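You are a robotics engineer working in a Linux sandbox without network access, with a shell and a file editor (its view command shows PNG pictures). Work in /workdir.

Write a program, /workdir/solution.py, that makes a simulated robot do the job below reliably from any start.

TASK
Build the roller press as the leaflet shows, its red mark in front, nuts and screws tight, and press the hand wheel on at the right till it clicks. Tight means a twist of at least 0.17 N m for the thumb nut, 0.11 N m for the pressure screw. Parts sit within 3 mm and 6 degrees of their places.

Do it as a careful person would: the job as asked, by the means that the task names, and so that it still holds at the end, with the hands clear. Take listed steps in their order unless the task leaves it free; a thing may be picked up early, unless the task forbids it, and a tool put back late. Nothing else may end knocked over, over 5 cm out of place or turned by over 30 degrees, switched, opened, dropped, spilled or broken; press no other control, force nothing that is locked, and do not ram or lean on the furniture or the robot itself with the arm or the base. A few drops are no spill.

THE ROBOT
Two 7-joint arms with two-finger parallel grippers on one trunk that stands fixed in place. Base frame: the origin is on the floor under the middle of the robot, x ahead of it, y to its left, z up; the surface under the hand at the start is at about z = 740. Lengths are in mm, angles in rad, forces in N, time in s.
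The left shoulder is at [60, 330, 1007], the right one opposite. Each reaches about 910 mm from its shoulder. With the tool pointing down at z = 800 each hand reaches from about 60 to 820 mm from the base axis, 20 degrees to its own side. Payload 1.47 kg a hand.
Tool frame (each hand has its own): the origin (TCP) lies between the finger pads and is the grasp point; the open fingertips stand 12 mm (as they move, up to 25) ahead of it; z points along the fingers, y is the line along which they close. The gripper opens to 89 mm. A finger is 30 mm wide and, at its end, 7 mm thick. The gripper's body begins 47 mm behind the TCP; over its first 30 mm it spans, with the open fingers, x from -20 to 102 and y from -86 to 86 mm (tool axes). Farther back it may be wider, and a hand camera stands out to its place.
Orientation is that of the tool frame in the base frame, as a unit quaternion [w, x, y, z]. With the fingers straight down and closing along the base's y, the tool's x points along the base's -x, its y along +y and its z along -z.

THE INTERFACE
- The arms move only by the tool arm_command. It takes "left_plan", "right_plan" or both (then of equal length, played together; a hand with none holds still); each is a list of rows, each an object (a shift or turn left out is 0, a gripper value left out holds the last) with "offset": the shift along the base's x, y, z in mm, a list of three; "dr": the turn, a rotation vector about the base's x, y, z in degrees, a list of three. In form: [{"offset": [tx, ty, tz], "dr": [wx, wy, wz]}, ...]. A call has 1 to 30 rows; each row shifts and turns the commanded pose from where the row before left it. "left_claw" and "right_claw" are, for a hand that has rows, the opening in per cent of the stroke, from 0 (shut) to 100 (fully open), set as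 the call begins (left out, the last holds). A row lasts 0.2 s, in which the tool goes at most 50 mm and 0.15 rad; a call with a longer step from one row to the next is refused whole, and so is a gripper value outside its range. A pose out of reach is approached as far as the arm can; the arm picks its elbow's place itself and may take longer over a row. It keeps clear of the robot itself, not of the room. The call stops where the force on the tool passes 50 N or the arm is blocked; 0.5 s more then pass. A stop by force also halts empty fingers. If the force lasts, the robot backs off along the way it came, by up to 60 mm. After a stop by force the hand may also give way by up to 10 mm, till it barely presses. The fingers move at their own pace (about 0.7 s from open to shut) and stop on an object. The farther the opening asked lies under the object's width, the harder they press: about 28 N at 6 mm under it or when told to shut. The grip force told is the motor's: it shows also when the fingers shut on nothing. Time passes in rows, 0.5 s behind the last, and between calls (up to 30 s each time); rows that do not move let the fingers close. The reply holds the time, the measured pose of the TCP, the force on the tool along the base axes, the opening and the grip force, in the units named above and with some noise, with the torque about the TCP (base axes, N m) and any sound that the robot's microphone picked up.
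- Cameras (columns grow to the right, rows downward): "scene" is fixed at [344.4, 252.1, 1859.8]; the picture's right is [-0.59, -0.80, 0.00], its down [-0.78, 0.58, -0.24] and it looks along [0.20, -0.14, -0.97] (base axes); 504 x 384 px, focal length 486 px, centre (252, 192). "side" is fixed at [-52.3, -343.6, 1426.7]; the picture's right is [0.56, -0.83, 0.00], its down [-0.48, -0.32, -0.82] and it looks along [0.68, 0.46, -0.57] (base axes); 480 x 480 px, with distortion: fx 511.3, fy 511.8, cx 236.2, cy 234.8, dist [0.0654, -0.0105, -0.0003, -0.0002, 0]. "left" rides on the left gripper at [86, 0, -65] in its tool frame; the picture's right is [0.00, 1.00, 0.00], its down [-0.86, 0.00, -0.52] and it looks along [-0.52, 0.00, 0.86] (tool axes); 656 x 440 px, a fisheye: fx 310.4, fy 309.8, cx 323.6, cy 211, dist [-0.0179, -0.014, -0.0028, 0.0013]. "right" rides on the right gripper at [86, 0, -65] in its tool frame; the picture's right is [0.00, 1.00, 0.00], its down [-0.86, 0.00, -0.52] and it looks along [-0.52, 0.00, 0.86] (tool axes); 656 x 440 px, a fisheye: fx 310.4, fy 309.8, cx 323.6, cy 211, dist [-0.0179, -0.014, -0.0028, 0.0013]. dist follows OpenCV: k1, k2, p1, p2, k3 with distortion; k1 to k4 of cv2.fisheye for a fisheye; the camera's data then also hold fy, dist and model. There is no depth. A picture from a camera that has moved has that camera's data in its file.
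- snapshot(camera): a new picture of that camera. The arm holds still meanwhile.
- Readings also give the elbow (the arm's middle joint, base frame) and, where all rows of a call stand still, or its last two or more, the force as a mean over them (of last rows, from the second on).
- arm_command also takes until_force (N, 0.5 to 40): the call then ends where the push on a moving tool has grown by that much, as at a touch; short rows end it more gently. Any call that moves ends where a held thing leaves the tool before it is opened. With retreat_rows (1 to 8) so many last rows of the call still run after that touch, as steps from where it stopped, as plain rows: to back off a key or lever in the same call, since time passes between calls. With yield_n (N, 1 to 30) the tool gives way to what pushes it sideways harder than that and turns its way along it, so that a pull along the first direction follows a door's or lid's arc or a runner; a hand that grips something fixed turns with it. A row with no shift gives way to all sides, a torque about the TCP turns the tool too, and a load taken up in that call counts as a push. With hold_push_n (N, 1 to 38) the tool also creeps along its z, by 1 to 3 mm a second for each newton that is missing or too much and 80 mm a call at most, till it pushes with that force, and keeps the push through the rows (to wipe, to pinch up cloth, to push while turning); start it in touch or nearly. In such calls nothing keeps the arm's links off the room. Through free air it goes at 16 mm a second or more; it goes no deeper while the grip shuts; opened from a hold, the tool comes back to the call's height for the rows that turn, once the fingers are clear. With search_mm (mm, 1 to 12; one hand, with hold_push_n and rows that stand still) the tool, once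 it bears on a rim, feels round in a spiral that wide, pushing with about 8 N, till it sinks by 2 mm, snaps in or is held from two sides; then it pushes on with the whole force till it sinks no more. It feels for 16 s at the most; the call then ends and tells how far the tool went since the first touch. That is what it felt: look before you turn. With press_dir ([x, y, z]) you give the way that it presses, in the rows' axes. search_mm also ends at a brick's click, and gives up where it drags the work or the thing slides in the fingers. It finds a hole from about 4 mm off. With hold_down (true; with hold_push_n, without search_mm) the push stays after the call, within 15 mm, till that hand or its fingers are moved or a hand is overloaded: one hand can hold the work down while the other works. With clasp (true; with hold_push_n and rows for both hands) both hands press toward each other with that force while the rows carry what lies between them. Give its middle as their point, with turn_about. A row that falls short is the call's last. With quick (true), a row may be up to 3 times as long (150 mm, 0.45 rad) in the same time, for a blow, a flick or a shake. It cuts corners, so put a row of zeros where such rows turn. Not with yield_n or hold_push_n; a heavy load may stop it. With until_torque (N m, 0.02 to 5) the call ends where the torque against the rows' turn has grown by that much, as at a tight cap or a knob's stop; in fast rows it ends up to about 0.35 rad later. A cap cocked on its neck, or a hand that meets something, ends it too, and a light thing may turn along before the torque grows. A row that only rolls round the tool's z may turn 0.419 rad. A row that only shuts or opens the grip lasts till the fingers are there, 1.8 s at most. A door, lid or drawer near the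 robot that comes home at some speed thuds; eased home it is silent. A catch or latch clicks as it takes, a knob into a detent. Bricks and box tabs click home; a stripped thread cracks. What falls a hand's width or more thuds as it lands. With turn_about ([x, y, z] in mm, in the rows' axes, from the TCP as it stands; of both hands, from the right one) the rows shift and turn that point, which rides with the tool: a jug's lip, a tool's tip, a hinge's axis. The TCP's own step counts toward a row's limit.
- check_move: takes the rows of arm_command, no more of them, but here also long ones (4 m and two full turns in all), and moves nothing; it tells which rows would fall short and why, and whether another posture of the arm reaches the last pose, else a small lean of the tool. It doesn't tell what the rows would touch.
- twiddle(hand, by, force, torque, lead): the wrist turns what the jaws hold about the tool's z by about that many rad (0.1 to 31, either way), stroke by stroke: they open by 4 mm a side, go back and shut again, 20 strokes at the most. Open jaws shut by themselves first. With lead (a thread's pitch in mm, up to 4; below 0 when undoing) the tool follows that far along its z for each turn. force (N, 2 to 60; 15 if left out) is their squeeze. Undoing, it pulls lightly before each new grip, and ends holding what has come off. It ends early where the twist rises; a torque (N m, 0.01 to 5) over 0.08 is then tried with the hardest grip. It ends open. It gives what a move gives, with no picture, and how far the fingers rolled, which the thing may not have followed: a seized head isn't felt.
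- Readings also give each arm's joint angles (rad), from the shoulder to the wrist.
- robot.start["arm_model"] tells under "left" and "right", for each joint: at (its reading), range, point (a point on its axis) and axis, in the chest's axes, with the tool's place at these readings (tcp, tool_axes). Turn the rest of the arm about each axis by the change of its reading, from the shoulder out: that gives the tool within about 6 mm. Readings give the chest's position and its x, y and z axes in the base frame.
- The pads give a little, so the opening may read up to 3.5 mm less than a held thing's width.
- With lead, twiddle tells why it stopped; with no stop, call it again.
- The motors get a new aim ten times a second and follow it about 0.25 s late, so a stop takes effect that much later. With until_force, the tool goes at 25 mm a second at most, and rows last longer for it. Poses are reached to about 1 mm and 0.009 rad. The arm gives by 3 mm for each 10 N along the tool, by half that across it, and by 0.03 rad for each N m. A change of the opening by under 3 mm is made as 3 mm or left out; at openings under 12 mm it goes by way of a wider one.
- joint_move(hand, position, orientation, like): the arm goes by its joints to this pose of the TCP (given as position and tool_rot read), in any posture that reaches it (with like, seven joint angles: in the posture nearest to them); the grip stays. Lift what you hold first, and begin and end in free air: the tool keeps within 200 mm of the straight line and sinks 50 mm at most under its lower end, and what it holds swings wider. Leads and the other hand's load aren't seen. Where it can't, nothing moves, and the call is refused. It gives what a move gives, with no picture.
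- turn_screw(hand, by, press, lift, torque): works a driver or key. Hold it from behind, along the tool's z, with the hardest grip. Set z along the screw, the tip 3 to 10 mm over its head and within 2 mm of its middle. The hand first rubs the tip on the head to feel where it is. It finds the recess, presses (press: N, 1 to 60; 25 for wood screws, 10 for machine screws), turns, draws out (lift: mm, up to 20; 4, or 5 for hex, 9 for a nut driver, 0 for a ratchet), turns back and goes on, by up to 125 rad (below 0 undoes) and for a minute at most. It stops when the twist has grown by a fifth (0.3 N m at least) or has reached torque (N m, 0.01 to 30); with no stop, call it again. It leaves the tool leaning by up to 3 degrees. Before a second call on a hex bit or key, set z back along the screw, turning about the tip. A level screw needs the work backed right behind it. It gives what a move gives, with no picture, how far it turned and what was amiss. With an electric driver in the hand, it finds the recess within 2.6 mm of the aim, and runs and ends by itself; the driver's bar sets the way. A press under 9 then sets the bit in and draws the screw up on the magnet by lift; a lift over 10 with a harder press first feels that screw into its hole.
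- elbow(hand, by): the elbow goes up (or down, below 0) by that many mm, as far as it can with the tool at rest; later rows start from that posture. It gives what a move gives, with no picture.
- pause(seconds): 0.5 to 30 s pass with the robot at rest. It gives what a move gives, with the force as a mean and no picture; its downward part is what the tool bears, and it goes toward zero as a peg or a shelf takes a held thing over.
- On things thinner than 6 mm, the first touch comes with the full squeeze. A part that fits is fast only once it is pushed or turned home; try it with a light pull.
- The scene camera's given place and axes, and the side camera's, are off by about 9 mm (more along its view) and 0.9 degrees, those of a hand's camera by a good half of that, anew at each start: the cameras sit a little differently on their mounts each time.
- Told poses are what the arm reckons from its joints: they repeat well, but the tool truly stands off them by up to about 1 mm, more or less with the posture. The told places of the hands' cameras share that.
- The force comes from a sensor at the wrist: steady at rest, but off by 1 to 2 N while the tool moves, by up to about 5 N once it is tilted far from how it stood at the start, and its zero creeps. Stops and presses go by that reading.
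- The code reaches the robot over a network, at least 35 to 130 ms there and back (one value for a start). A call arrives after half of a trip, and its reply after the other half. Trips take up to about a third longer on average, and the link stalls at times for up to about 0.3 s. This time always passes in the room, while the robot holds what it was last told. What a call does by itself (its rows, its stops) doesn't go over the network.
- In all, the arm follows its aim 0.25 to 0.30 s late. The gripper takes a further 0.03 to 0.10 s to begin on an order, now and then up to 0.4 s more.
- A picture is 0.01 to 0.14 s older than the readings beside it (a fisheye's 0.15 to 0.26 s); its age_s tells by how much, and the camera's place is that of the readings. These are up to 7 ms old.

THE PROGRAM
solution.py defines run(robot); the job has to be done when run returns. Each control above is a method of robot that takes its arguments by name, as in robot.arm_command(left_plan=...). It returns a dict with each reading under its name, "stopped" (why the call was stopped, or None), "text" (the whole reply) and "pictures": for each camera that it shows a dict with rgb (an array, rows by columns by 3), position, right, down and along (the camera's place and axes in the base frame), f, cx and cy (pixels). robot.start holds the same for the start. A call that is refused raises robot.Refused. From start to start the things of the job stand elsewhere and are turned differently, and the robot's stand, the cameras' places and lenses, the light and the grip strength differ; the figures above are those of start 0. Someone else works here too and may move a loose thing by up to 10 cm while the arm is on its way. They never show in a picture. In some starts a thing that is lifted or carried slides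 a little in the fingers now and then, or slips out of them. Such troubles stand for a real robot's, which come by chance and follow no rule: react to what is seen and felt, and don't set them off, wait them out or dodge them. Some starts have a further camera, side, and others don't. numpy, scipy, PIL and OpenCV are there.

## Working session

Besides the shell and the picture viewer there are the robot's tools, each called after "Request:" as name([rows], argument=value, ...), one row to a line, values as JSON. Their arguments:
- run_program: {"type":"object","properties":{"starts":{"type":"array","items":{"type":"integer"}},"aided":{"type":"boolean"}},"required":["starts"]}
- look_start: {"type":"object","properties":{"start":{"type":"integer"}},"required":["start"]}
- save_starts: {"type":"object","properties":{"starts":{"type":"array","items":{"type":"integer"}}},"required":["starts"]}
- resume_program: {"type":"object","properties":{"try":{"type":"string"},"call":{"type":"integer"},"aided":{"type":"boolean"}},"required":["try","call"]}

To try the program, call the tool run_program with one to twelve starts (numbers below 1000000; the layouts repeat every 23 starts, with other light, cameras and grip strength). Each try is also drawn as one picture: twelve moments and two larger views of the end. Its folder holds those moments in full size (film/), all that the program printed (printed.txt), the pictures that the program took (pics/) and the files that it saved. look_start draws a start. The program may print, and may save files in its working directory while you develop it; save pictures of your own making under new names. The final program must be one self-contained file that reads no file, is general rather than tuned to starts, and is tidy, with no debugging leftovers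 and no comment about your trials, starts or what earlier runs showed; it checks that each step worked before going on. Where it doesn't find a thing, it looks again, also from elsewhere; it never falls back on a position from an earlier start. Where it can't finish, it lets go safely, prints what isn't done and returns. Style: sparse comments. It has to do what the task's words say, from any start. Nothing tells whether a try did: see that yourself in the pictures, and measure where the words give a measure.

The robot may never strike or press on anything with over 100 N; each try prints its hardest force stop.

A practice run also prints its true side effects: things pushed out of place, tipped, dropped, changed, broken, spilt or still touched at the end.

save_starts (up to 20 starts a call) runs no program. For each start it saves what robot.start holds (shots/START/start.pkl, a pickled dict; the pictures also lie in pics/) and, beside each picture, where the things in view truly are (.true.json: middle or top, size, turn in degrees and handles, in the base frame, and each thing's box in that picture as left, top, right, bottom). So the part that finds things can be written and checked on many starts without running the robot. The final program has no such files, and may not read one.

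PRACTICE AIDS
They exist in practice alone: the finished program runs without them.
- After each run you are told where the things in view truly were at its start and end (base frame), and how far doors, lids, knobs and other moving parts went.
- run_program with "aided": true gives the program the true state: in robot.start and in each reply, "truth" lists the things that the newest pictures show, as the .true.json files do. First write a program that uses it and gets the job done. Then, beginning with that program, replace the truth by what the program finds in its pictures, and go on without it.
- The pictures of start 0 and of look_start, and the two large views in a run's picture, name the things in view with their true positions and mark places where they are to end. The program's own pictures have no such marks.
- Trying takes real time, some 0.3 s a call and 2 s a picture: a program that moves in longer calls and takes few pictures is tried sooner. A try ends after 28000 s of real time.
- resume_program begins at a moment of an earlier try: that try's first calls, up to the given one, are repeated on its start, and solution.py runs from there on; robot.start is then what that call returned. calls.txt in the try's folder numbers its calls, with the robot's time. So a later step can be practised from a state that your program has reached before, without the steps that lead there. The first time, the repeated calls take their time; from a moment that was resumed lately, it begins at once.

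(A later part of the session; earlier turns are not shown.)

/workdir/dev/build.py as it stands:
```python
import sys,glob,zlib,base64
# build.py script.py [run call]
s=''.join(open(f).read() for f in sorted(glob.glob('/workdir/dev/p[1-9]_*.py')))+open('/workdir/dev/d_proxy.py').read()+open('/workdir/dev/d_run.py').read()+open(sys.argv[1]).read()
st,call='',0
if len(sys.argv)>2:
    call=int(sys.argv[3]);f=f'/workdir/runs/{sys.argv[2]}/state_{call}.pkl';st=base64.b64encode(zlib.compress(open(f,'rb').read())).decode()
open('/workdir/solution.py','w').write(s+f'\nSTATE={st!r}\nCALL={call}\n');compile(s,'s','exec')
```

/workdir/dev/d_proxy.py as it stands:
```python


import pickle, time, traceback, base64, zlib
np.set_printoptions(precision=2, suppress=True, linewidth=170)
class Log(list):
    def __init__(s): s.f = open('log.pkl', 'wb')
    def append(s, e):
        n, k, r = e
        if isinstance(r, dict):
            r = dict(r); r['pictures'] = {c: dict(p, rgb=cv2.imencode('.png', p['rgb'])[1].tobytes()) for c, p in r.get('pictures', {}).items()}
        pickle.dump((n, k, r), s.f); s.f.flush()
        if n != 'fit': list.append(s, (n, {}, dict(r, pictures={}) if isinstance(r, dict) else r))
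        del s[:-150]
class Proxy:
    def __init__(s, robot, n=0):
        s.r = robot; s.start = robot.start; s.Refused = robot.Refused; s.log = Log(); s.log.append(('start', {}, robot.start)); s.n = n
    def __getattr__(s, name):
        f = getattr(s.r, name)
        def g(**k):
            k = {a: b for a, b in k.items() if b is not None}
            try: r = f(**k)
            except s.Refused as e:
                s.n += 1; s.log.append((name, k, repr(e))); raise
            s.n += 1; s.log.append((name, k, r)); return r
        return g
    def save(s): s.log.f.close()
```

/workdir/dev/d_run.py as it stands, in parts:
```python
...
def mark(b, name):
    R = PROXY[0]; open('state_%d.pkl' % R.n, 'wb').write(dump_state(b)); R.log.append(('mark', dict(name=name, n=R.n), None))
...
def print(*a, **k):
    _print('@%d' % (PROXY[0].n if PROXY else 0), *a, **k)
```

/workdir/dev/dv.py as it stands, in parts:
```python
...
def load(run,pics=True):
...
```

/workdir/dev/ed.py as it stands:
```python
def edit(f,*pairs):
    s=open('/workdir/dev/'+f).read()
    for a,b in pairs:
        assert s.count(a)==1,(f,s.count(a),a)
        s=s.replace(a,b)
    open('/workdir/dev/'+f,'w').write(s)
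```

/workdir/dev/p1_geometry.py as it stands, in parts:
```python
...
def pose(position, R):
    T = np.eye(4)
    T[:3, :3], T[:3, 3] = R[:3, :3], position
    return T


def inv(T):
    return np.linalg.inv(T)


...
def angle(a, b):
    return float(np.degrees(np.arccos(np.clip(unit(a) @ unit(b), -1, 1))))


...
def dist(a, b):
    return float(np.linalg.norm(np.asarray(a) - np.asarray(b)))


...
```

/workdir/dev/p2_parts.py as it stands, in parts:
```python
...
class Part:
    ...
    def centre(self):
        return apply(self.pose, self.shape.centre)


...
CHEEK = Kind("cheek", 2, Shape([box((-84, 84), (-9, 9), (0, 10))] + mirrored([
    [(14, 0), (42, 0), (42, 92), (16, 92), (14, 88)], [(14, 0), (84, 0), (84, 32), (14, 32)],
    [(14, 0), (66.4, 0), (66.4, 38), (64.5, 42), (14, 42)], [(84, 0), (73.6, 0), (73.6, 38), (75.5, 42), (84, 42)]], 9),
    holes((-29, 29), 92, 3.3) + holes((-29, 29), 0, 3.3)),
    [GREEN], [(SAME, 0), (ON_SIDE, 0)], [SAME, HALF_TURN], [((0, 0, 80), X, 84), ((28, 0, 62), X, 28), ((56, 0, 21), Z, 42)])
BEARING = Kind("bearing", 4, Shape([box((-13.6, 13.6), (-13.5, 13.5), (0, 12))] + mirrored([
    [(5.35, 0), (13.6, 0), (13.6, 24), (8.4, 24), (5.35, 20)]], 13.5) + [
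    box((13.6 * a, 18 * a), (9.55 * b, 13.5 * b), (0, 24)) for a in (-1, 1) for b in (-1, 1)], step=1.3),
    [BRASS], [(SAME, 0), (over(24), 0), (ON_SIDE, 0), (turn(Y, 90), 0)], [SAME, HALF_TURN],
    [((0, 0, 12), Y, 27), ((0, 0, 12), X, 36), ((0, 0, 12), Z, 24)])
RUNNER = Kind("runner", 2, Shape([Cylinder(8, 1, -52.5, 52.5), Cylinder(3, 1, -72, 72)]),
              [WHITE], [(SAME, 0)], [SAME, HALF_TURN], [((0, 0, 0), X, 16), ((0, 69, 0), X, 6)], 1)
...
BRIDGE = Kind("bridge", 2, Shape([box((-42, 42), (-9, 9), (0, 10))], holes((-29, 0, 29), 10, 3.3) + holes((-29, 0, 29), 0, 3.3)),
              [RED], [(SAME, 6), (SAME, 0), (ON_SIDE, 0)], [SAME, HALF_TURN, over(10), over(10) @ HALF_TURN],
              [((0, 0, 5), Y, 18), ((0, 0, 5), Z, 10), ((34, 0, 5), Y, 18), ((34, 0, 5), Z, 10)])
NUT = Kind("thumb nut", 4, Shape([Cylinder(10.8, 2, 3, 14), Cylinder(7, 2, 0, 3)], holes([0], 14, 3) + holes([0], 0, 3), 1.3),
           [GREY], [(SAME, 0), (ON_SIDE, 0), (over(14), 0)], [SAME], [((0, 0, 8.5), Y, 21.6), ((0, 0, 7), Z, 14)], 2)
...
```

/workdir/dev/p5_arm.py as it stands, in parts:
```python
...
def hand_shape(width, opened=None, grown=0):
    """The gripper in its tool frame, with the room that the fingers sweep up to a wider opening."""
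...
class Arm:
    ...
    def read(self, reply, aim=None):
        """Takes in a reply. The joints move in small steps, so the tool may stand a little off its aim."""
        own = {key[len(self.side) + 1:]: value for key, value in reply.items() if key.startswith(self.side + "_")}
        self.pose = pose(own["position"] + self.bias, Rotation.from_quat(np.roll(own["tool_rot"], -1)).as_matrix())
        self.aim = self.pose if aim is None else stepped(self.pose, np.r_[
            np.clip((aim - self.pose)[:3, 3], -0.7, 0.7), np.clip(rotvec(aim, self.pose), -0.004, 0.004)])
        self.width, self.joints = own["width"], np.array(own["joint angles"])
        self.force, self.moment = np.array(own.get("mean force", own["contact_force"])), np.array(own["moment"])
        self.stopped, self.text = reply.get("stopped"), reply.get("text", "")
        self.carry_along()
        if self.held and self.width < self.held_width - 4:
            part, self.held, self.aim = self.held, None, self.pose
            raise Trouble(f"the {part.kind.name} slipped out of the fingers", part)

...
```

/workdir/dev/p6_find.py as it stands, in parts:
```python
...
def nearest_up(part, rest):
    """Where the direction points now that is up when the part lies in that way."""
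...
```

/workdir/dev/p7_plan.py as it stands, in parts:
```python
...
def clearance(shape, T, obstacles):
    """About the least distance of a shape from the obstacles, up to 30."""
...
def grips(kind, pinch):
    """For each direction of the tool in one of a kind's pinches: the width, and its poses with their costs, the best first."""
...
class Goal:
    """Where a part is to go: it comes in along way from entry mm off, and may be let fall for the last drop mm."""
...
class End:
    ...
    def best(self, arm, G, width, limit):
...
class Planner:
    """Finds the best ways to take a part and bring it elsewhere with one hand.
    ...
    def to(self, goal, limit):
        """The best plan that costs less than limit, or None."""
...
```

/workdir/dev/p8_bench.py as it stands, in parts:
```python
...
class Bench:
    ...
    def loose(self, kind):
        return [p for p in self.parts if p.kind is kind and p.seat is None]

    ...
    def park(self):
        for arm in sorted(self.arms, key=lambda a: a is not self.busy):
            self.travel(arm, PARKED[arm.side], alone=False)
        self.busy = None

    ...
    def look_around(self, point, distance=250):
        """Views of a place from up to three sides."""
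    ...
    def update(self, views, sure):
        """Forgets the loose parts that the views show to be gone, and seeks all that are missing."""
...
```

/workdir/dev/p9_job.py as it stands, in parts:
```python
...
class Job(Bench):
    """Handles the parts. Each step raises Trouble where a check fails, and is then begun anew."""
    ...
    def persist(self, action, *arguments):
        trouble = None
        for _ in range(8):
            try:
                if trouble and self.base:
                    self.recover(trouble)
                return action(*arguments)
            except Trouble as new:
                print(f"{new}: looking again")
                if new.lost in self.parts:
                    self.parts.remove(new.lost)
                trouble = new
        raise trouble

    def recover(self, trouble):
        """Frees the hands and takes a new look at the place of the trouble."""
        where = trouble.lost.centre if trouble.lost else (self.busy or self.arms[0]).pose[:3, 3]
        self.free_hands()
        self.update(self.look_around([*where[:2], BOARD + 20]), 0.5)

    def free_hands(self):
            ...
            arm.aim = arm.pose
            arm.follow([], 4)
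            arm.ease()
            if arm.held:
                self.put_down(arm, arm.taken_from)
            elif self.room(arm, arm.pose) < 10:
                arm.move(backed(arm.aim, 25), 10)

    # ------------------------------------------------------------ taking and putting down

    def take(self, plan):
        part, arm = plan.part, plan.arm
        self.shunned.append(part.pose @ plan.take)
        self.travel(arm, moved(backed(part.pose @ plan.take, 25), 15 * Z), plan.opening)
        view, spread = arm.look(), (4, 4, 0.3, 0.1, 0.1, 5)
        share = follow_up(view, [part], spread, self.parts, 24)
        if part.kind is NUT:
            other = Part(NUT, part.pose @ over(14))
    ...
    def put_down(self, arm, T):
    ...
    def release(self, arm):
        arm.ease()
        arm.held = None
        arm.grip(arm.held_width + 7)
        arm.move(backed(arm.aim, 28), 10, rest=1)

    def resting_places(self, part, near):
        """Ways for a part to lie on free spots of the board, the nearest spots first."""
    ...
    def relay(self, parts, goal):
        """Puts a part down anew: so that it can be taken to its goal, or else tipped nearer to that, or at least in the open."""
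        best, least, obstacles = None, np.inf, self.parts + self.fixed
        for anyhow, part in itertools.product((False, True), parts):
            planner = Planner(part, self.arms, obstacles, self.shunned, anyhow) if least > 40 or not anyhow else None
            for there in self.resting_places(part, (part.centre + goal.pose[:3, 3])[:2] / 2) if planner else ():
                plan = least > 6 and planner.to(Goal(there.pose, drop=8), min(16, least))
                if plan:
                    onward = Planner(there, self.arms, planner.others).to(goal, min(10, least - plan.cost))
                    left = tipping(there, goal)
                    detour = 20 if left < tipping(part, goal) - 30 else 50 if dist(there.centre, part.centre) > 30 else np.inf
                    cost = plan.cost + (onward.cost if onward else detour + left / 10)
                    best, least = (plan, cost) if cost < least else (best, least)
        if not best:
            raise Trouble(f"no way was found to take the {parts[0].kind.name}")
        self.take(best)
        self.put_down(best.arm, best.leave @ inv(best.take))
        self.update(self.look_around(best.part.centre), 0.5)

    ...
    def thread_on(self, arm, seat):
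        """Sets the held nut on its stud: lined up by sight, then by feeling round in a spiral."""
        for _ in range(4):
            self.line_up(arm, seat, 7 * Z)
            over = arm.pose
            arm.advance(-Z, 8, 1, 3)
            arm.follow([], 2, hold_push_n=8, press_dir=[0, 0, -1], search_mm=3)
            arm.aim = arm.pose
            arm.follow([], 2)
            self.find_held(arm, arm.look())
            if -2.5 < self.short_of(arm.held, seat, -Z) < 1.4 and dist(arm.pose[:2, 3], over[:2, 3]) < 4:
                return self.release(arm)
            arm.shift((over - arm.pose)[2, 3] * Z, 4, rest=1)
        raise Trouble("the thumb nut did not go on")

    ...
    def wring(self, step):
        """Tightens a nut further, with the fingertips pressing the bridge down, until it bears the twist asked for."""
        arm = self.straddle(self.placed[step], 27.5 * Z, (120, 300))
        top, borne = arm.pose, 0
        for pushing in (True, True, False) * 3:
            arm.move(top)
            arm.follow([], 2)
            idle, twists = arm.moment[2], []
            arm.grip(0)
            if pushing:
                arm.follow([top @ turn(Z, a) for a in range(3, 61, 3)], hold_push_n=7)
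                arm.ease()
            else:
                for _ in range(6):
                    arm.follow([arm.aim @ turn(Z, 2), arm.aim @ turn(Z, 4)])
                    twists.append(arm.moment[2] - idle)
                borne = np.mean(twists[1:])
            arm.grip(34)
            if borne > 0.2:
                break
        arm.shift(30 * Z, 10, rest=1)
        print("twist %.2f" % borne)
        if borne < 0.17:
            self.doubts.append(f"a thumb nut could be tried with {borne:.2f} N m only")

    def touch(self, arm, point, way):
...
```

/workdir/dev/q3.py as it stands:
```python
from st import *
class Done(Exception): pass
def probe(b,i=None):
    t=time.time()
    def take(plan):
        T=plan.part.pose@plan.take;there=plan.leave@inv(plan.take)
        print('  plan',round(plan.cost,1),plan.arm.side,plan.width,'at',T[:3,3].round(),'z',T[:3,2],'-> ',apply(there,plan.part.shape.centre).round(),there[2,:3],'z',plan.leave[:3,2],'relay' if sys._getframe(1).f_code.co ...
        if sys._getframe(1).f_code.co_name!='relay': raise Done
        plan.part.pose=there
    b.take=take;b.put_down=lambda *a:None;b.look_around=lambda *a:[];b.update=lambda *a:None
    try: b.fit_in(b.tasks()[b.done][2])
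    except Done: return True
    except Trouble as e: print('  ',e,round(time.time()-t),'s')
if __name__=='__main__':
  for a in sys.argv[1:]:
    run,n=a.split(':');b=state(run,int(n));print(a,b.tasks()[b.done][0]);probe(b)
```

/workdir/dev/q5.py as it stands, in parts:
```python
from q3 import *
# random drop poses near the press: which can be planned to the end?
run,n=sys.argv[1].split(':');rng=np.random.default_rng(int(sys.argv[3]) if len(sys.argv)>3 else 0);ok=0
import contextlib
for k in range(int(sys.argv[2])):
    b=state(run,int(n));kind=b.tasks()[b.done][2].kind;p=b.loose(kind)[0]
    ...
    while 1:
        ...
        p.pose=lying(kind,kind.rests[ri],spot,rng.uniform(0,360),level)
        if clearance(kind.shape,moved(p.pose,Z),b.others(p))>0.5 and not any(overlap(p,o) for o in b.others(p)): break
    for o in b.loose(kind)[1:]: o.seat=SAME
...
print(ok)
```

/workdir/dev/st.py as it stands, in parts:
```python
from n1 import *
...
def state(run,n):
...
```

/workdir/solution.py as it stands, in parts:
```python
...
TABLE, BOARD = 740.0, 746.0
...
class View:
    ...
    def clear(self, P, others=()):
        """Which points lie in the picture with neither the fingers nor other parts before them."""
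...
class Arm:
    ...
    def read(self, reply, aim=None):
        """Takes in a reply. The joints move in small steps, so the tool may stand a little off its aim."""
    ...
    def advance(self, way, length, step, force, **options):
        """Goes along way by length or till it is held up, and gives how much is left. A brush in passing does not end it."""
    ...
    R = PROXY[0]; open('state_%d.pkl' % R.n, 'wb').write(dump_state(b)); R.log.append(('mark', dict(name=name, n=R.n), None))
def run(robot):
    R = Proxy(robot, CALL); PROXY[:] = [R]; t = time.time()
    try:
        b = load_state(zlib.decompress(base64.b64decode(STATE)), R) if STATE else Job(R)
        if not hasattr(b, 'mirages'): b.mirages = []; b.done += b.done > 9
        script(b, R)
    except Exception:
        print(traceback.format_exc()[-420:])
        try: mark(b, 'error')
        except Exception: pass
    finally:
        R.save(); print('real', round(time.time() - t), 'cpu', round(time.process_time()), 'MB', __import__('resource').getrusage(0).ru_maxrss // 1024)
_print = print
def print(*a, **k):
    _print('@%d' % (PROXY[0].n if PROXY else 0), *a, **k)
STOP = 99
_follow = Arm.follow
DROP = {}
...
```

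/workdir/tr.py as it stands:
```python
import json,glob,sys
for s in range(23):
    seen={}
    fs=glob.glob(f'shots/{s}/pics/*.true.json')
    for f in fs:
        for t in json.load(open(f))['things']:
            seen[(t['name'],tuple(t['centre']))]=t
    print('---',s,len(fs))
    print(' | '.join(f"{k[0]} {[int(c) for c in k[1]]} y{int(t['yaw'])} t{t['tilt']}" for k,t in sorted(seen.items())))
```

```bash
cd /workdir/dev; export OMP_NUM_THREADS=1; (timeout 560 python q5.py 039_start18:484 12 1 > o1.txt 2>&1 &) ; timeout 560 python q5.py 039_start18:299 12 2 > o2.txt 2>&1; sleep 5; cat o1.txt o2.txt
```

```text
thumb nut rest 1 [ 135. -107.   11.] OK [('7.7', '21.6'), ('0.3', '21.6')] .] z [-0. -0. -1.] direct 14 s
thumb nut rest 1 [-56. -23.  25.] FAIL [] und to take the thumb nut 59 s
thumb nut rest 0 [  15. -142.    7.] OK [('0.3', '21.6')] 1.] z [-0. -0. -1.] direct 1 s
thumb nut rest 0 [ -14. -110.    7.] OK [('1.7', '21.6')] [ 0.13  0.22 -0.97] direct 8 s
thumb nut rest 0 [ -4. 144.   7.] OK [('0.3', '21.6')] 1.] z [-0. -0. -1.] direct 1 s
thumb nut rest 0 [67. 12. 21.] FAIL [] und to take the thumb nut 48 s
thumb nut rest 2 [141.   5.   7.] FAIL [('2.0', '21.6'), ('1.0', '21.6'), ('1.0', '21.6'), ('1.0', '21.6')] ot be laid the right way 105 s
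bearing rest 3 [ 40. 140.  18.] OK [('9.0', '27')] [ 0.71 -0.   -0.71] direct 2 s
bearing rest 2 [117.  83.  13.] OK [('4.1', '36'), ('10.0', '24'), ('8.2', '27')]  0.5  -0.   -0.87] direct 63 s
bearing rest 2 [127.  -9.  13.] OK [('4.6', '36'), ('10.5', '36'), ('2.2', '27')] .] z [ 0. -0. -1.] direct 58 s
bearing rest 2 [-119.  -89.   13.] OK [('10.1', '24'), ('8.2', '27')]  0.5  -0.   -0.87] direct 55 s
bearing rest 1 [-19. 118.  12.] OK [('5.0', '27')] [-0.26  0.   -0.97] direct 3 s
bearing rest 0 [-144.  100.   12.] OK [('7.3', '27'), ('8.2', '27')]  0.5  -0.   -0.87] direct 42 s
bearing rest 2 [131.  75.  13.] OK [('13.2', '24'), ('8.2', '27')] [ 0.5  -0.   -0.87] direct 7 s
bearing rest 0 [-61. 128.  12.] OK [('7.2', '27'), ('8.3', '27')]  0.5  -0.   -0.87] direct 33 s
bearing rest 0 [ -61. -147.   12.] OK [('7.4', '27'), ('8.2', '27')]  0.5  -0.   -0.87] direct 11 s
bearing rest 1 [ -54. -135.   12.] OK [('5.9', '27')] [ 0.5  -0.   -0.87] direct 2 s
bearing rest 1 [-40.   7.  26.] FAIL [] found to take the bearing 18 s
bearing rest 1 [-132.  -87.   12.] OK [('2.3', '27')] 1.] z [ 0. -0. -1.] direct 2 s
11
```

```bash
cd /workdir/dev; export OMP_NUM_THREADS=1; pkill -f q5.py; sed -i 's/Goal(there.pose, drop=8)/Goal(there.pose, drop=14)/' p9_job.py; grep -n "drop=14), min" p9_job.py
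sed -i 's/if clearance(kind.shape,moved(p.pose,Z),b.others(p))>0.5 and/if (level==BOARD or kind is CHEEK) and clearance(kind.shape,moved(p.pose,Z),b.others(p))>0.5 and/' q5.py
(timeout 500 python q5.py 039_start18:484 12 1 > o1.txt 2>&1 &) ; timeout 500 python q5.py 039_start18:340 10 2 > o2.txt 2>&1; sleep 5; cat o1.txt o2.txt
```

```text
125:                plan = least > 6 and planner.to(Goal(there.pose, drop=14), min(16, least))
thumb nut rest 1 [ 135. -107.   11.] OK [('7.7', '21.6'), ('0.3', '21.6')] .] z [-0. -0. -1.] direct 12 s
thumb nut rest 0 [  15. -142.    7.] OK [('0.3', '21.6')] 1.] z [-0. -0. -1.] direct 0 s
thumb nut rest 0 [ -14. -110.    7.] OK [('1.7', '21.6')] [ 0.13  0.22 -0.97] direct 6 s
thumb nut rest 0 [ -4. 144.   7.] OK [('0.3', '21.6')] 1.] z [-0. -0. -1.] direct 1 s
bridge rest 2 [ 40. 140.   9.] FAIL [('3.9', '10'), ('3.9', '10'), ('3.9', '10'), ('3.9', '10')]  not be laid the right way 5 s
bridge rest 2 [117.  83.   9.] FAIL [('4.4', '10'), ('4.5', '10'), ('3.9', '10'), ('3.9', '10')]  not be laid the right way 7 s
bridge rest 2 [127.  -9.   9.] FAIL [('6.4', '10'), ('4.5', '10'), ('3.9', '10'), ('3.9', '10')]  not be laid the right way 7 s
bridge rest 2 [-119.  -89.    9.] FAIL [('4.9', '10'), ('4.5', '10'), ('3.9', '10'), ('3.9', '10')]  not be laid the right way 8 s
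bridge rest 1 [-144.  100.    5.] OK [('1.4', '18')] 1.] z [ 0.  0. -1.] direct 0 s
bridge rest 1 [ -61. -147.    5.] OK [('1.2', '18')] 1.] z [ 0.  0. -1.] direct 0 s
bridge rest 1 [ -54. -135.    5.] OK [('8.4', '18')] [ 0.71  0.   -0.71] direct 3 s
bridge rest 2 [  81. -131.    9.] FAIL [('4.6', '10'), ('3.9', '10'), ('3.9', '10'), ('3.9', '10')]  not be laid the right way 6 s
bridge rest 1 [  88. -134.    5.] OK [('2.1', '18')] 1.] z [ 0.  0. -1.] direct 0 s
bridge rest 2 [142.  32.   9.] FAIL [('4.6', '10'), ('3.9', '10'), ('3.9', '10'), ('3.9', '10')]  not be laid the right way 5 s
4
```

```bash
cd /workdir/dev; export OMP_NUM_THREADS=1; python - <<'E'
from ed import edit
edit('p2_parts.py',("((0, 0, 5), Z, 10), ((34, 0, 5), Y, 18), ((34, 0, 5), Z, 10)]","((0, 0, 5), X, 84), ((0, 0, 5), Z, 10), ((34, 0, 5), Y, 18)]"))
E
timeout 400 python q5.py 039_start18:340 10 2 > o2.txt 2>&1; cat o1.txt o2.txt
```

```text
thumb nut rest 1 [ 135. -107.   11.] OK [('7.7', '21.6'), ('0.3', '21.6')] .] z [-0. -0. -1.] direct 12 s
thumb nut rest 0 [  15. -142.    7.] OK [('0.3', '21.6')] 1.] z [-0. -0. -1.] direct 0 s
thumb nut rest 0 [ -14. -110.    7.] OK [('1.7', '21.6')] [ 0.13  0.22 -0.97] direct 6 s
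thumb nut rest 0 [ -4. 144.   7.] OK [('0.3', '21.6')] 1.] z [-0. -0. -1.] direct 1 s
thumb nut rest 2 [141.   5.   7.] FAIL [('2.0', '21.6'), ('9.0', '21.6'), ('0.3', '21.6'), ('8.1', '21.6')] ot be laid the right way 128 s
bridge rest 2 [ 40. 140.   9.] OK [('12.0', '84'), ('1.2', '18')] 1.] z [ 0.  0. -1.] direct 8 s
bridge rest 2 [117.  83.   9.] OK [('3.7', '84'), ('11.3', '84'), ('1.2', '18')] .] z [ 0.  0. -1.] direct 19 s
bridge rest 2 [127.  -9.   9.] OK [('4.2', '84'), ('11.3', '84'), ('1.2', '18')] .] z [ 0.  0. -1.] direct 19 s
bridge rest 2 [-119.  -89.    9.] OK [('11.3', '84'), ('1.2', '18')] .] z [ 0.  0. -1.] direct 18 s
bridge rest 1 [-144.  100.    5.] OK [('1.4', '18')] 1.] z [ 0.  0. -1.] direct 0 s
bridge rest 1 [ -61. -147.    5.] OK [('1.2', '18')] 1.] z [ 0.  0. -1.] direct 0 s
bridge rest 1 [ -54. -135.    5.] OK [('8.4', '18')] [ 0.71  0.   -0.71] direct 4 s
bridge rest 2 [  81. -131.    9.] OK [('4.6', '10'), ('11.3', '84'), ('1.2', '18')] .] z [ 0.  0. -1.] direct 14 s
bridge rest 1 [  88. -134.    5.] OK [('2.1', '18')] 1.] z [ 0.  0. -1.] direct 0 s
bridge rest 2 [142.  32.   9.] OK [('4.6', '10'), ('11.3', '84'), ('1.2', '18')] .] z [ 0.  0. -1.] direct 13 s
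10
```

```bash
cd /workdir/dev; export OMP_NUM_THREADS=1; pkill -f q5.py; sed -i '/def fit_in/,/if not self.loose/ s/for _ in range(4):/for _ in range(7):/' p9_job.py; cat > q4.py <<'E'
from st import *
for run,n,kind in (('039_start6',224,RUNNER),('039_start0',97,CHEEK)):
    b=state(run,n);p=min(b.loose(kind),key=lambda p:dist(p.centre,b.base.centre));print(p.centre,len(list(b.resting_places(p,p.centre[:2]))),[len(grips(kind,i)) for i in range(len(kind.pinches))])
    P=Planner(p,b.arms,b.parts+b.fixed,anyhow=True);out=[]
    for s,w,poses in P.starts:
        for c,G in poses:
            for _,L,T in s.ways:
                if s.least<1.1:
                    h=hand_shape(round(w),round(min(w+7,89)));gaps=[(clearance(h,L@G,[o]),getattr(o,'kind',None) and o.kind.name) for o in P.others if dist(o.centre,p.centre)<200]
                    out.append((min(gaps,key=lambda g:g[0]),w,round(angle(T[:3,2],-Z)),(L@G)[:3,3].round().tolist()))
    for o in sorted(out,key=lambda o:-o[0][0])[:4]: print(o)
E
timeout 550 python q4.py
```

```text
[643.87 -72.35 753.99] 9 [12, 13]
((np.float64(4.340043616099134), 'bed roller'), 6, 60, [628.0, -147.0, 763.0])
((np.float64(4.3400436156335545), 'bed roller'), 6, 60, [628.0, -147.0, 763.0])
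((np.float64(3.644537015908984), 'bed roller'), 6, 45, [631.0, -147.0, 767.0])
((np.float64(3.6445370158888544), 'bed roller'), 6, 45, [631.0, -147.0, 767.0])
[636.22 166.17 769.5 ] 1 [21, 38, 34]
((np.float64(14.937297664664143), 'base'), 42, 0, [704.0, 189.0, 798.0])
((np.float64(14.937297664664143), 'base'), 42, 0, [704.0, 189.0, 798.0])
((np.float64(14.934128924599364), 'base'), 42, 0, [699.0, 189.0, 798.0])
((np.float64(14.934128924599364), 'base'), 42, 0, [699.0, 189.0, 798.0])
```

```bash
cd /workdir/dev; export OMP_NUM_THREADS=1; cat > s5.py <<'E'
STOP = 24
def mislay(b, part, rests):
    for ri in rests:
        for attempt in range(3):
            P = Planner(part, b.arms, b.parts + b.fixed, (), True); best = None
            for there in b.resting_places(part, part.centre[:2]):
                if angle(nearest_up(there, part.kind.rests[ri]), Z) < 5: best = P.to(Goal(there.pose, drop=14), best.cost if best else 16) or best
            if not best: print('cannot mislay', part.kind.name, ri); return
            c = part.centre; b.take(best); b.put_down(best.arm, best.leave @ inv(best.take)); c = part.centre
            b.update(b.look_around(c), 0.5)
            part = min(b.loose(part.kind), key=lambda p: dist(p.centre, c))
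            print('mislaid', part.kind.name, ri, round(best.cost, 1), part.centre.round(), part.pose[2, :3], part.level); break
_take = Job.take
def take(self, plan):
    print('take', plan.part.kind.name, plan.width, round(plan.cost, 1), plan.part.pose[2, :3].round(1), '->', (plan.leave @ inv(plan.take))[2, :3].round(1))
    return _take(self, plan)
Job.take = take
def script(b, R):
    tasks = b.tasks()
    for i in range(getattr(b, 'done', 0), min(STOP, len(tasks))):
        b.done = i
        try:
            if i == 12: A, B = b.loose(BEARING); mislay(b, A, [2]); mislay(b, B, [3])
            if i == 14: mislay(b, b.loose(BRIDGE)[0], [2])
            if i == 16: A, B = b.loose(NUT)[:2]; mislay(b, A, [1, 2]); mislay(b, B, [1])
        except Trouble as t: print('mislay:', t); b.recover(t)
        mark(b, '%d %s' % (i, tasks[i][0])); b.persist(*tasks[i][1:])
    b.done = i + 1; mark(b, 'end'); b.park(); print(b.doubts)
E
python build.py s5.py 039_start18 281
```

```text
(no output)
```

Request:
resume_program(try="039_start18", call=281, aided=true)

```text
start 18: the program ran to its end; ended at 2154 s after 399 calls; force stops 0; side effects: none; picture: runs/040_start18/film.png
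truly, at the start (base frame, mm): press base middle [605.0, 130.0, 809.0], turned -90.0 degrees; bed roller middle [667.0, -75.0, 762.0], turned -180.0 degrees; drive roller middle [732.0, -88.0, 762.0], turned -180.0 degrees; side cheek middle [660.0, 265.0, 792.0], turned -90.0 degrees; thin runner middle [608.0, -75.0, 754.0], turned -180.0 degrees; brass bearing middle [479.0, 544.0, 758.0], turned -47.0 degrees; brass bearing middle [493.0, 406.0, 758.0], turned -90.0 degrees; red bridge middle [600.0, -210.0, 757.0], turned -90.0 degrees; side cheek middle [660.0, 327.0, 792.0], turned -90.0 degrees; thin runner middle [558.0, -75.0, 754.0], turned -180.0 degrees; brass bearing middle [476.0, 353.0, 758.0], turned -50.0 degrees; brass bearing middle [493.0, 474.0, 758.0], turned -90.0 degrees; red bridge middle [600.0, -265.0, 757.0], turned -90.0 degrees; sliding bed middle [646.0, 493.0, 762.0], turned 163.0 degrees; thumb nut middle [490.0, 5.0, 753.0], turned -90.0 degrees; thumb nut middle [490.0, -48.0, 753.0], turned -90.0 degrees
truly, at the end (base frame, mm): press base middle [605.0, 130.0, 809.0], turned -90.0 degrees; bed roller middle [605.0, 129.0, 787.0], turned -180.0 degrees; drive roller middle [606.0, 116.0, 825.0], turned -180.0 degrees; side cheek middle [605.0, 193.0, 806.0], turned -90.0 degrees; thin runner middle [535.0, 130.0, 795.0], turned 180.0 degrees; brass bearing middle [606.0, 66.0, 782.0], turned -90.0 degrees; brass bearing middle [605.0, 193.0, 830.0], turned -90.0 degrees; red bridge middle [606.0, 193.0, 857.0], turned -90.0 degrees; side cheek middle [605.0, 67.0, 806.0], turned -90.0 degrees; thin runner middle [675.0, 130.0, 795.0], turned -180.0 degrees; brass bearing middle [605.0, 193.0, 782.0], turned 90.0 degrees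; brass bearing middle [605.0, 67.0, 830.0], turned 90.0 degrees; red bridge middle [605.0, 67.0, 857.0], turned 91.0 degrees; sliding bed middle [605.0, 129.0, 814.0], turned -90.0 degrees; thumb nut middle [634.0, 193.0, 869.0], turned -63.0 degrees; thumb nut middle [576.0, 193.0, 869.0], turned 115.0 degrees
@281 take bearing 36 10.2 [-0.  0. -1.] -> [0. 1. 0.]
@308 mislaid bearing 2 10.2 [567. 539. 760.] [0. 1. 0.] True
@308 take bearing 27 7.1 [-0.  0. -1.] -> [-1.  0.  0.]
@330 mislaid bearing 3 7.1 [476. 354. 764.] [-1.  0. -0.] True
@330 take bearing 27 8.8 [-1.  0. -0.] -> [-0.  0. -1.]
@353 take bearing 36 10.9 [0. 1. 0.] -> [-0.  0. -1.]
@378 take bearing 27 2.2 [-0. -0. -1.] -> [ 0. -0. -1.]
@396 cannot mislay bridge 2
@396 take bridge 18 4.9 [ 0. -0.  1.] -> [ 0. -0.  1.]
@415 take bridge 18 1.2 [0. 0. 1.] -> [-0. -0.  1.]
@441 take thumb nut 21.6 7.9 [0. 0. 1.] -> [0. 1. 0.]
@468 mislaid thumb nut 1 7.9 [660. 265. 757.] [ 0.03  1.   -0.  ] True
@468 cannot mislay thumb nut 2
@468 take thumb nut 21.6 7.8 [ 0. -0.  1.] -> [ 0.8 -0.5  0. ]
@494 mislaid thumb nut 1 7.8 [ 491. -153.  757.] [ 0.85 -0.53  0.  ] True
@494 take thumb nut 21.6 0.3 [ 0. -0.  1.] -> [-0. -0.  1.]
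@532 take thumb nut 21.6 0.3 [ 0. -0.  1.] -> [0. 0. 1.]
@564 take thumb nut 21.6 7.7 [ 0.  1. -0.] -> [-0. -0.  1.]
@587 take thumb nut 21.6 0.3 [-0.  0.  1.] -> [0. 0. 1.]
@620 take thumb nut 21.6 9.2 [ 0.8 -0.5  0. ] -> [-0.  0.  1.]
@645 take thumb nut 21.6 0.3 [-0. -0.  1.] -> [-0.  0.  1.]
@680 []
@680 real 2762 cpu 261 MB 149
```

```bash
cd /workdir/runs; for r in 037_* 039_*; do echo $r $(grep -h twist $r/printed.txt | grep -o "twist [0-9.-]*" | cut -c7-) $(grep -h "N m only" $r/printed.txt | cut -c1-80); done; cd ../dev; export OMP_NUM_THREADS=1; python tr.py 039_start15 468 540 | grep -v "find_press\|inspect" | cut -c1-200 | head -80
```

```text
037_start1 0.25 0.22 0.23 0.27
037_start10 0.29 0.19 0.23 0.00 @1064 ['a thumb nut could be tried with 0.00 N m only']
037_start11 0.21 0.30 0.21 0.24
037_start13 0.23 0.35 0.21 0.17
037_start14 0.16 0.16 0.16 0.23 @926 ['a thumb nut could be tried with 0.16 N m only', 'a thumb nut could be tri
037_start16 0.24 0.26 0.32 0.25
037_start2 0.26 0.25 0.33 0.28
037_start3
037_start4 0.26 0.30 0.26 0.30
037_start7 0.19 0.19 0.19 0.17
039_start0
039_start12 0.29 0.34 0.25 0.23
039_start15 0.24 0.25 0.19 0.22
039_start17 0.23 0.18 0.23 0.26
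039_start18
039_start19 0.23 0.18 0.15 0.22 @978 ['a thumb nut could be tried with 0.15 N m only']
039_start5 0.21 0.23 0.17 0.21 @1105 ['a thumb nut could be tried with 0.17 N m only']
039_start6
039_start8 0.21 0.23 0.30 0.30
039_start9 0.28 0.39 0.21 0.27
468 r 1  | 594.5 -26.9 940.1 w28.8 F 0 0 1 M -0.02 0.06 0.02
469 r 26 claw=37.9 | 596.7 -26.7 927.5 w34.1 F 0 0 1
471 r 2  | 595.5 -26.8 911.7 w34.1 F 1 0 1 M -0.03 0.09 0.02
472 r 1  | 596.2 -26.7 913.7 w34.1 F 0 0 1
473 r 1  | 596.1 -25.6 912.9 w34.1 F 0 -0 1
474 r 1  | 596.1 -25.7 913.0 w34.1 F 0 -0 1
475 r 5 until_f=6 | 595.6 -25.4 895.9 w34.1 F 1 -0 1 M -0.01 0.08 0.02
476 r twidd by=31.0 lead=1 torque=0.2 force=30 | 595.1 -25.3 892.9 w32.9 F 0 -0 1 fingers rolled: 18.675 strokes: 7
477 r twidd by=30.2 lead=1 torque=0.2 force=30 | 594.8 -25.4 890.6 w32.9 F 0 -1 1 M 0.08 -0.01 0.00 fingers rolled: 15.708 strokes: 6
478 r twidd by=15.7 lead=1 torque=0.2 force=30 | 595.9 -25.4 889.6 w32.9 F 0 -0 1 fingers rolled: 3.822 strokes: 4 stopped: the twist at the wrist rose to the torque asked for
479 r 5  | 596.1 -25.5 919.8 w32.9 F 0 -0 1
== 24 tighten a thumb nut @ 480
481 r 17  | 401.7 -480.5 1020.5 w32.9 F 0 -0 1
482 l 16 claw=37.9 | 650.3 100.4 919.4 w32.9 F 2 1 1 M -0.13 0.30 -0.01
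484 l 2  | 650.2 100.4 905.1 w32.9 F 2 0 1 M -0.10 0.30 -0.01
485 l 1  | 649.8 100.7 905.4 w32.9 F 2 1 1 M -0.17 0.29 -0.01
486 l 5 until_f=6 | 649.8 100.9 889.7 w32.9 F 2 0 0 M -0.07 0.34 -0.02
487 l 1  | 649.7 100.9 890.1 w32.9 F 2 0 1 M -0.06 0.33 -0.01
488 l 2  | 649.7 100.9 890.0 w32.9 F 2 0 1 M -0.07 0.34 -0.01
489 l 1 claw=0.0 | 650.5 101.4 890.2 w22.0 F 5 1 0 M -0.14 0.11 0.03
490 l 20 hold_pu=7 | 649.7 98.9 887.6 w22.0 F 3 -0 7 M -0.06 0.54 0.28
491 l 3  | 649.7 99.0 887.6 w22.0 F 2 0 4 M -0.11 0.44 0.25
492 l 1 claw=38.3 | 650.5 100.0 886.5 w33.5 F 2 -1 3 M -0.13 0.31 0.01
493 l 9  | 650.7 102.9 887.8 w33.5 F 2 1 1 M -0.23 0.28 -0.02
494 l 2  | 651.1 102.2 887.5 w33.5 F 2 1 1 M -0.15 0.29 -0.01
495 l 1 claw=0.0 | 650.6 101.9 887.5 w22.0 F -1 1 1 M -0.13 0.24 -0.10
496 l 20 hold_pu=7 | 649.0 97.2 887.4 w21.7 F -2 -2 7 M -0.27 0.56 0.35
497 l 3  | 649.0 97.2 887.5 w21.7 F 1 -3 5 M -0.15 0.58 0.30
498 l 3  | 649.0 97.2 887.5 w21.7 F -0 -2 3 M -0.22 0.66 0.23
499 l 1 claw=38.3 | 650.8 100.3 887.0 w33.5 F 2 1 2 M -0.13 0.31 -0.01
500 l 9  | 650.3 100.3 888.0 w33.5 F 2 1 1 M -0.13 0.23 -0.02
501 l 2  | 650.2 100.1 888.1 w33.5 F 2 1 1 M -0.12 0.23 -0.01
502 l 1 claw=0.0 | 651.2 100.9 888.0 w21.7 F 5 1 1 M -0.17 0.42 -0.01
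503 l 2  | 650.8 101.4 887.9 w22.0 F 5 2 1 M -0.17 0.32 0.20
504 l 2  | 650.9 101.4 887.8 w22.0 F 4 2 1 M -0.12 0.13 0.18
505 l 2  | 650.9 101.3 887.7 w22.0 F 5 2 1 M -0.11 0.22 0.21
506 l 2  | 651.0 101.1 887.5 w21.7 F 5 2 1 M -0.16 0.31 0.21
507 l 2  | 651.2 100.7 887.4 w22.0 F 6 1 1 M -0.28 0.33 0.29
508 l 2  | 651.1 100.4 887.4 w22.0 F 6 1 1 M -0.16 0.27 0.28
509 l 1 claw=38.3 | 650.7 99.9 887.4 w33.5 F 2 1 0 M -0.12 0.22 -0.02
510 l 5  | 649.7 100.3 918.0 w33.5 F 2 1 1 M -0.16 0.26 -0.01
== 25 tighten a thumb nut @ 510
511 l 9 claw=37.9 | 591.3 99.3 919.4 w33.5 F 2 1 1 M -0.16 0.22 0.00
513 l 2  | 591.7 99.6 904.6 w33.5 F 2 1 0 M -0.12 0.23 0.00
514 l 1  | 592.3 99.8 904.7 w33.5 F 2 1 0 M -0.13 0.23 0.00
515 l 4 until_f=6 | 592.3 100.1 889.5 w33.5 F 2 1 1 M -0.15 0.29 -0.01
516 l 1  | 592.0 99.9 889.4 w33.5 F 2 1 1 M -0.14 0.28 -0.02
517 l 2  | 591.4 99.5 889.4 w33.5 F 2 1 1 M -0.19 0.25 -0.02
518 l 1 claw=0.0 | 592.5 100.6 889.5 w22.0 F 4 2 1 M -0.21 0.16 -0.05
519 l 20 hold_pu=7 | 591.3 96.8 887.4 w22.0 F 0 -0 6 M -0.06 0.37 0.26
520 l 3  | 591.3 96.8 887.4 w22.0 F 0 -2 4 M -0.11 0.37 0.25
521 l 1 claw=38.3 | 591.3 96.8 887.5 w33.5 F 2 0 1 M -0.10 0.22 -0.01
522 l 9  | 593.0 103.8 886.7 w33.5 F 2 1 1 M -0.19 0.23 -0.02
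523 l 2  | 592.9 103.4 886.7 w33.5 F 2 1 1 M -0.18 0.23 -0.02
524 l 1 claw=0.0 | 591.7 101.9 887.4 w22.0 F -1 0 3 M -0.17 0.34 0.06
525 l 20 hold_pu=7 | 591.4 97.4 887.4 w22.0 F -2 -2 7 M -0.05 0.56 0.33
526 l 3  | 591.4 97.5 887.4 w22.0 F 1 -3 2 M -0.04 0.47 0.31
527 l 1 claw=38.3 | 591.6 97.6 887.5 w34.4 F 2 1 1 M -0.21 0.23 -0.01
528 l 9  | 592.6 102.8 887.9 w34.4 F 2 1 1 M -0.19 0.25 -0.02
529 l 2  | 592.5 102.6 887.9 w34.4 F 2 1 1 M -0.20 0.25 -0.01
530 l 1 claw=0.0 | 592.0 102.2 887.7 w22.0 F 1 -0 1 M -0.28 0.32 0.02
531 l 2  | 592.5 101.8 887.6 w22.0 F -1 -1 1 M -0.15 0.22 0.16
532 l 2  | 592.3 101.8 887.9 w22.0 F -0 -2 1 M -0.24 0.30 0.19
533 l 2  | 592.4 101.8 887.9 w22.0 F 0 -1 1 M -0.27 0.23 0.24
534 l 2  | 592.5 101.8 887.7 w22.0 F -1 -1 1 M -0.23 0.30 0.20
535 l 2  | 592.7 101.7 887.5 w21.7 F -1 -1 0 M -0.18 0.26 0.26
536 l 2  | 592.7 102.0 887.5 w21.7 F 0 -2 1 M -0.19 0.17 0.31
537 l 1 claw=38.3 | 593.4 102.9 888.2 w33.5 F 2 1 1 M -0.16 0.25 -0.01
538 l 5  | 593.1 102.6 917.6 w33.5 F 2 1 0 M -0.14 0.26 -0.02
== 26 tighten a thumb nut @ 538
539 l 19  | 401.0 480.4 1020.6 w33.5 F 2 1 1 M -0.16 0.24 -0.01
540 r 17 claw=37.9 | 654.8 -25.3 919.6 w32.9 F 0 0 1
```

```bash
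cd /workdir/dev; export OMP_NUM_THREADS=1; cat > q6.py <<'E'
from dv import *
import collections
for run in sorted(os.path.basename(d) for d in glob.glob('../runs/03[79]_*')):
    L=load(run,False);task='';C=collections.Counter();G=[];W=[]
    for nm,k,r in L[1:]:
        if nm=='mark': task=k['name'].split(' ',1)[-1]
        elif nm=='twiddle' and isinstance(r,dict) and r['stopped']: C[('nut' if 'nut' in task else 'screw',r['stopped'][:70])]+=1
        elif nm=='arm_command' and isinstance(r,dict) and task=='tighten a thumb nut':
            s='left' if 'left_plan' in k else 'right'
            if k.get(s+'_claw')==0: G.append((s[0],round(r[s+'_finger_force'])))
            if k.get('hold_push_n'): W.append(round(r[s+'_moment'][2],2))
    print(run,dict(C),sorted(set(G)),W[:12])
E
python q6.py | cut -c1-420
```

```text
037_start1 {('nut', 'the twist at the wrist rose to the torque asked for'): 4, ('screw', 'the twist at the wrist rose to the torque asked for'): 4} [('l', 28)] [0.14, 0.18, 0.19, 0.17, 0.22, 0.2, 0.2, 0.23, 0.34, 0.37]
037_start10 {('nut', 'the twist at the wrist rose to the torque asked for'): 3, ('nut', 'the grip shut on nothing'): 1, ('nut', 'the jaws are shut, and hold nothing'): 5, ('screw', 'the twist at the wrist rose to the torque asked for'): 4} [('l', 27), ('l', 28)] [0.3, 0.27, 0.24, 0.28, 0.23, 0.22, 0.22, 0.3, 0.21, 0.17, 0.31, 0.28]
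037_start11 {('nut', 'the twist at the wrist rose to the torque asked for'): 4, ('screw', 'the twist at the wrist rose to the torque asked for'): 4} [('l', 27), ('l', 28)] [0.22, 0.2, 0.27, 0.21, 0.32, 0.32, 0.4, 0.35, 0.34, 0.3, 0.41, 0.35]
037_start13 {('nut', 'the twist at the wrist rose to the torque asked for'): 4, ('screw', 'the twist at the wrist rose to the torque asked for'): 4} [('l', 27), ('l', 28), ('r', 28)] [0.19, 0.24, 0.3, 0.29, 0.39, 0.23, 0.17, 0.31, 0.2, 0.24, 0.1, 0.17]
037_start14 {('nut', 'it turns too hard, or the strokes slip, at about 0.24 N m'): 1, ('nut', 'the twist at the wrist rose to the torque asked for'): 4, ('screw', 'the twist at the wrist rose to the torque asked for'): 4} [('l', 27), ('l', 28), ('l', 29)] [0.12, 0.15, 0.27, 0.31, 0.24, 0.21, 0.26, 0.15, 0.13, 0.15, 0.2, 0.25]
037_start16 {('nut', 'the twist at the wrist rose to the torque asked for'): 4, ('screw', 'the twist at the wrist rose to the torque asked for'): 4} [('l', 27), ('l', 28)] [0.22, 0.2, 0.18, 0.28, 0.29, 0.32, 0.17, 0.3]
037_start2 {('nut', 'the twist at the wrist rose to the torque asked for'): 4, ('screw', 'the twist at the wrist rose to the torque asked for'): 4} [('l', 27), ('l', 28)] [0.22, 0.29, 0.21, 0.33, 0.26, 0.28, 0.35, 0.4, 0.25, 0.29, 0.33, 0.31]
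037_start3 {('nut', 'the twist at the wrist rose to the torque asked for'): 2} [] []
037_start4 {('nut', 'the twist at the wrist rose to the torque asked for'): 4, ('screw', 'the twist at the wrist rose to the torque asked for'): 4} [('l', 28)] [0.44, 0.43, 0.3, 0.3, 0.21, 0.33, 0.43, 0.34]
037_start7 {('nut', 'the twist at the wrist rose to the torque asked for'): 3, ('screw', 'the twist at the wrist rose to the torque asked for'): 4} [('l', 27), ('l', 28)] [0.28, 0.36, 0.3, 0.28, 0.39, 0.28, 0.21, 0.28, 0.22, 0.23, 0.21, 0.24]
039_start0 {} [] []
039_start12 {('nut', 'the twist at the wrist rose to the torque asked for'): 4, ('screw', 'the twist at the wrist rose to the torque asked for'): 4} [('l', 28)] [0.29, 0.32, 0.33, 0.34, 0.19, 0.27, 0.3, 0.36]
039_start15 {('nut', 'the twist at the wrist rose to the torque asked for'): 4, ('nut', 'it turns too hard, or the strokes slip, at about 0.22 N m'): 1, ('nut', 'it turns too hard, or the strokes slip, at about 0.23 N m'): 1, ('screw', 'the twist at the wrist rose to the torque asked for'): 1} [('l', 27), ('l', 28), ('r', 27), ('r', 28)] [0.28, 0.35, 0.26, 0.33, 0.14, 0.24, 0.24, 0.2, 0.15, 0.29, 0.35, 0.19]
039_start17 {('nut', 'it turns too hard, or the strokes slip, at about 0.24 N m'): 1, ('nut', 'the twist at the wrist rose to the torque asked for'): 4, ('screw', 'the twist at the wrist rose to the torque asked for'): 4} [('l', 28), ('l', 29)] [0.34, 0.31, 0.36, 0.29, 0.2, 0.43, 0.38, 0.32, 0.34, 0.34, 0.38, 0.41]
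039_start18 {('nut', 'the twist at the wrist rose to the torque asked for'): 2} [] []
039_start19 {('nut', 'the twist at the wrist rose to the torque asked for'): 4, ('screw', 'the twist at the wrist rose to the torque asked for'): 4} [('l', 27), ('l', 28), ('l', 29)] [0.24, 0.24, 0.24, 0.26, 0.27, 0.29, 0.17, 0.18, 0.28, 0.26, 0.26, 0.17]
039_start5 {('nut', 'the twist at the wrist rose to the torque asked for'): 4, ('screw', 'the twist at the wrist rose to the torque asked for'): 4} [('l', 28), ('r', 27), ('r', 28)] [0.21, 0.31, 0.31, 0.28, 0.25, 0.32, 0.3, 0.34, 0.19, 0.34, 0.32, 0.28]
039_start6 {} [] []
039_start8 {('nut', 'the twist at the wrist rose to the torque asked for'): 4, ('screw', 'the twist at the wrist rose to the torque asked for'): 4} [('l', 27), ('l', 28)] [0.15, 0.16, 0.16, 0.23, 0.17, 0.21, 0.15, 0.26]
039_start9 {('nut', 'the twist at the wrist rose to the torque asked for'): 4} [('l', 28), ('l', 29)] [0.2, 0.24, 0.29, 0.32, 0.27, 0.35, 0.4, 0.31, 0.21, 0.27, 0.42, 0.36]
```

```bash
cd /workdir/dev; export OMP_NUM_THREADS=1; python - <<'E'
from ed import edit
edit('p9_job.py',
("                borne = np.mean(twists[1:])\n","                borne = max(borne, np.mean(twists[1:]))\n"),
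("""        print("twist %.2f" % borne)
        if borne < 0.17:
            self.doubts.append(f"a thumb nut could be tried with {borne:.2f} N m only")
""","""        print(f"A thumb nut bears a twist of {borne:.2f} N m.")
        if borne < 0.17:
            self.doubts.append("the fingers slip on a thumb nut below the twist asked for")
"""),
("""                print(f"{new}: looking again")
""","""                print(f"Looking again, as {new}.")
"""),
("""    # ------------------------------------------------------------ taking and putting down
""","""    def withdraw(self):
        \"\"\"Lets go of what is held, where it came from or else on what lies under it, and brings both hands clear.\"\"\"
        for arm in self.arms:
            with contextlib.suppress(Trouble):
                self.free_hands()
            with contextlib.suppress(Trouble):
                if arm.held:
                    arm.advance(-Z, arm.held.centre[2] - TABLE, 8, 4)
                    self.release(arm)
        with contextlib.suppress(Trouble):
            self.park()

    # ------------------------------------------------------------ taking and putting down
"""))
open('f_run.py','w').write('''

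def run(robot):
    job = Job(robot)
    tasks = job.tasks()
    try:
        while tasks:
            job.persist(*tasks[0][1:])
            del tasks[0]
    except Exception as error:
        print(f"Giving up, as {error}. Not done: {', '.join(dict.fromkeys(task[0] for task in tasks))}.")
    job.withdraw()
    for doubt in job.doubts:
        print(f"In doubt: {doubt}.")
    if not tasks:
        print("The press is built: nuts and screws were turned till they held, and the wheel clicked.")
''')
open('final.py','w').write('''import glob,re
s='\\n\\n\\n'.join(open(f).read().strip('\\n') for f in sorted(glob.glob('/workdir/dev/p[1-9]_*.py'))+['/workdir/dev/f_run.py'])+'\\n'
s=re.sub(r'\\n{4,}','\\n\\n\\n',s)
open('/workdir/solution.py','w').write(s);compile(s,'s','exec')
import ast,collections
t=ast.parse(s);used=collections.Counter([n.id for n in ast.walk(t) if isinstance(n,ast.Name) and isinstance(n.ctx,ast.Load)]+[n.attr for n in ast.walk(t) if isinstance(n,ast.Attribute) and isinstance(n.ctx,ast.Load)])
defs={n.name for n in ast.walk(t) if isinstance(n,(ast.FunctionDef,ast.ClassDef))}|{n.id for n in ast.walk(t) if isinstance(n,ast.Name) and isinstance(n.ctx,ast.Store)}|{n.attr for n in ast.walk(t) if isinstance(n,ast.Attribute) and isinstance(n.ctx,ast.Store)}
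import builtins
args={n.arg for n in ast.walk(t) if isinstance(n,ast.arg)}|{a.asname or a.name for n in ast.walk(t) if isinstance(n,(ast.Import,ast.ImportFrom)) for a in n.names}|{n.name for n in ast.walk(t) if isinstance(n,ast.ExceptHandler)}
print('unused',sorted(d for d in defs if not used[d]))
print('undefined',sorted({n.id for n in ast.walk(t) if isinstance(n,ast.Name) and isinstance(n.ctx,ast.Load)}-defs-args-set(dir(builtins))))
print(s.count('\\n'),'lines; longest',max(map(len,s.split('\\n'))))
''')
E
python final.py; grep -n "plan_move\|print(" ../solution.py
```

```text
unused ['_', 'run', 'text']
undefined []
1936 lines; longest 143
1458:                print(f"Looking again, as {new}.")
1851:        print(f"A thumb nut bears a twist of {borne:.2f} N m.")
1931:        print(f"Giving up, as {error}. Not done: {', '.join(dict.fromkeys(task[0] for task in tasks))}.")
1934:        print(f"In doubt: {doubt}.")
1936:        print("The press is built: nuts and screws were turned till they held, and the wheel clicked.")
```

```bash
cd /workdir/dev; export OMP_NUM_THREADS=1; python - <<'E'
from ed import edit
edit('p5_arm.py',("""self.stopped, self.text = reply.get("stopped"), reply.get("text", "")""","""self.stopped = reply.get("stopped")"""))
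edit('f_run.py',("    if not tasks:\n","    if not tasks and not job.doubts:\n"))
E
python final.py; cp ../solution.py final_v1.py; mkdir -p bak41; cp p[1-9]_*.py f_run.py bak41/; df -h /workdir | tail -1
```

```text
unused ['_', 'run']
undefined []
1936 lines; longest 143
/dev/vda        252G  5.7G   76G   7% /
```

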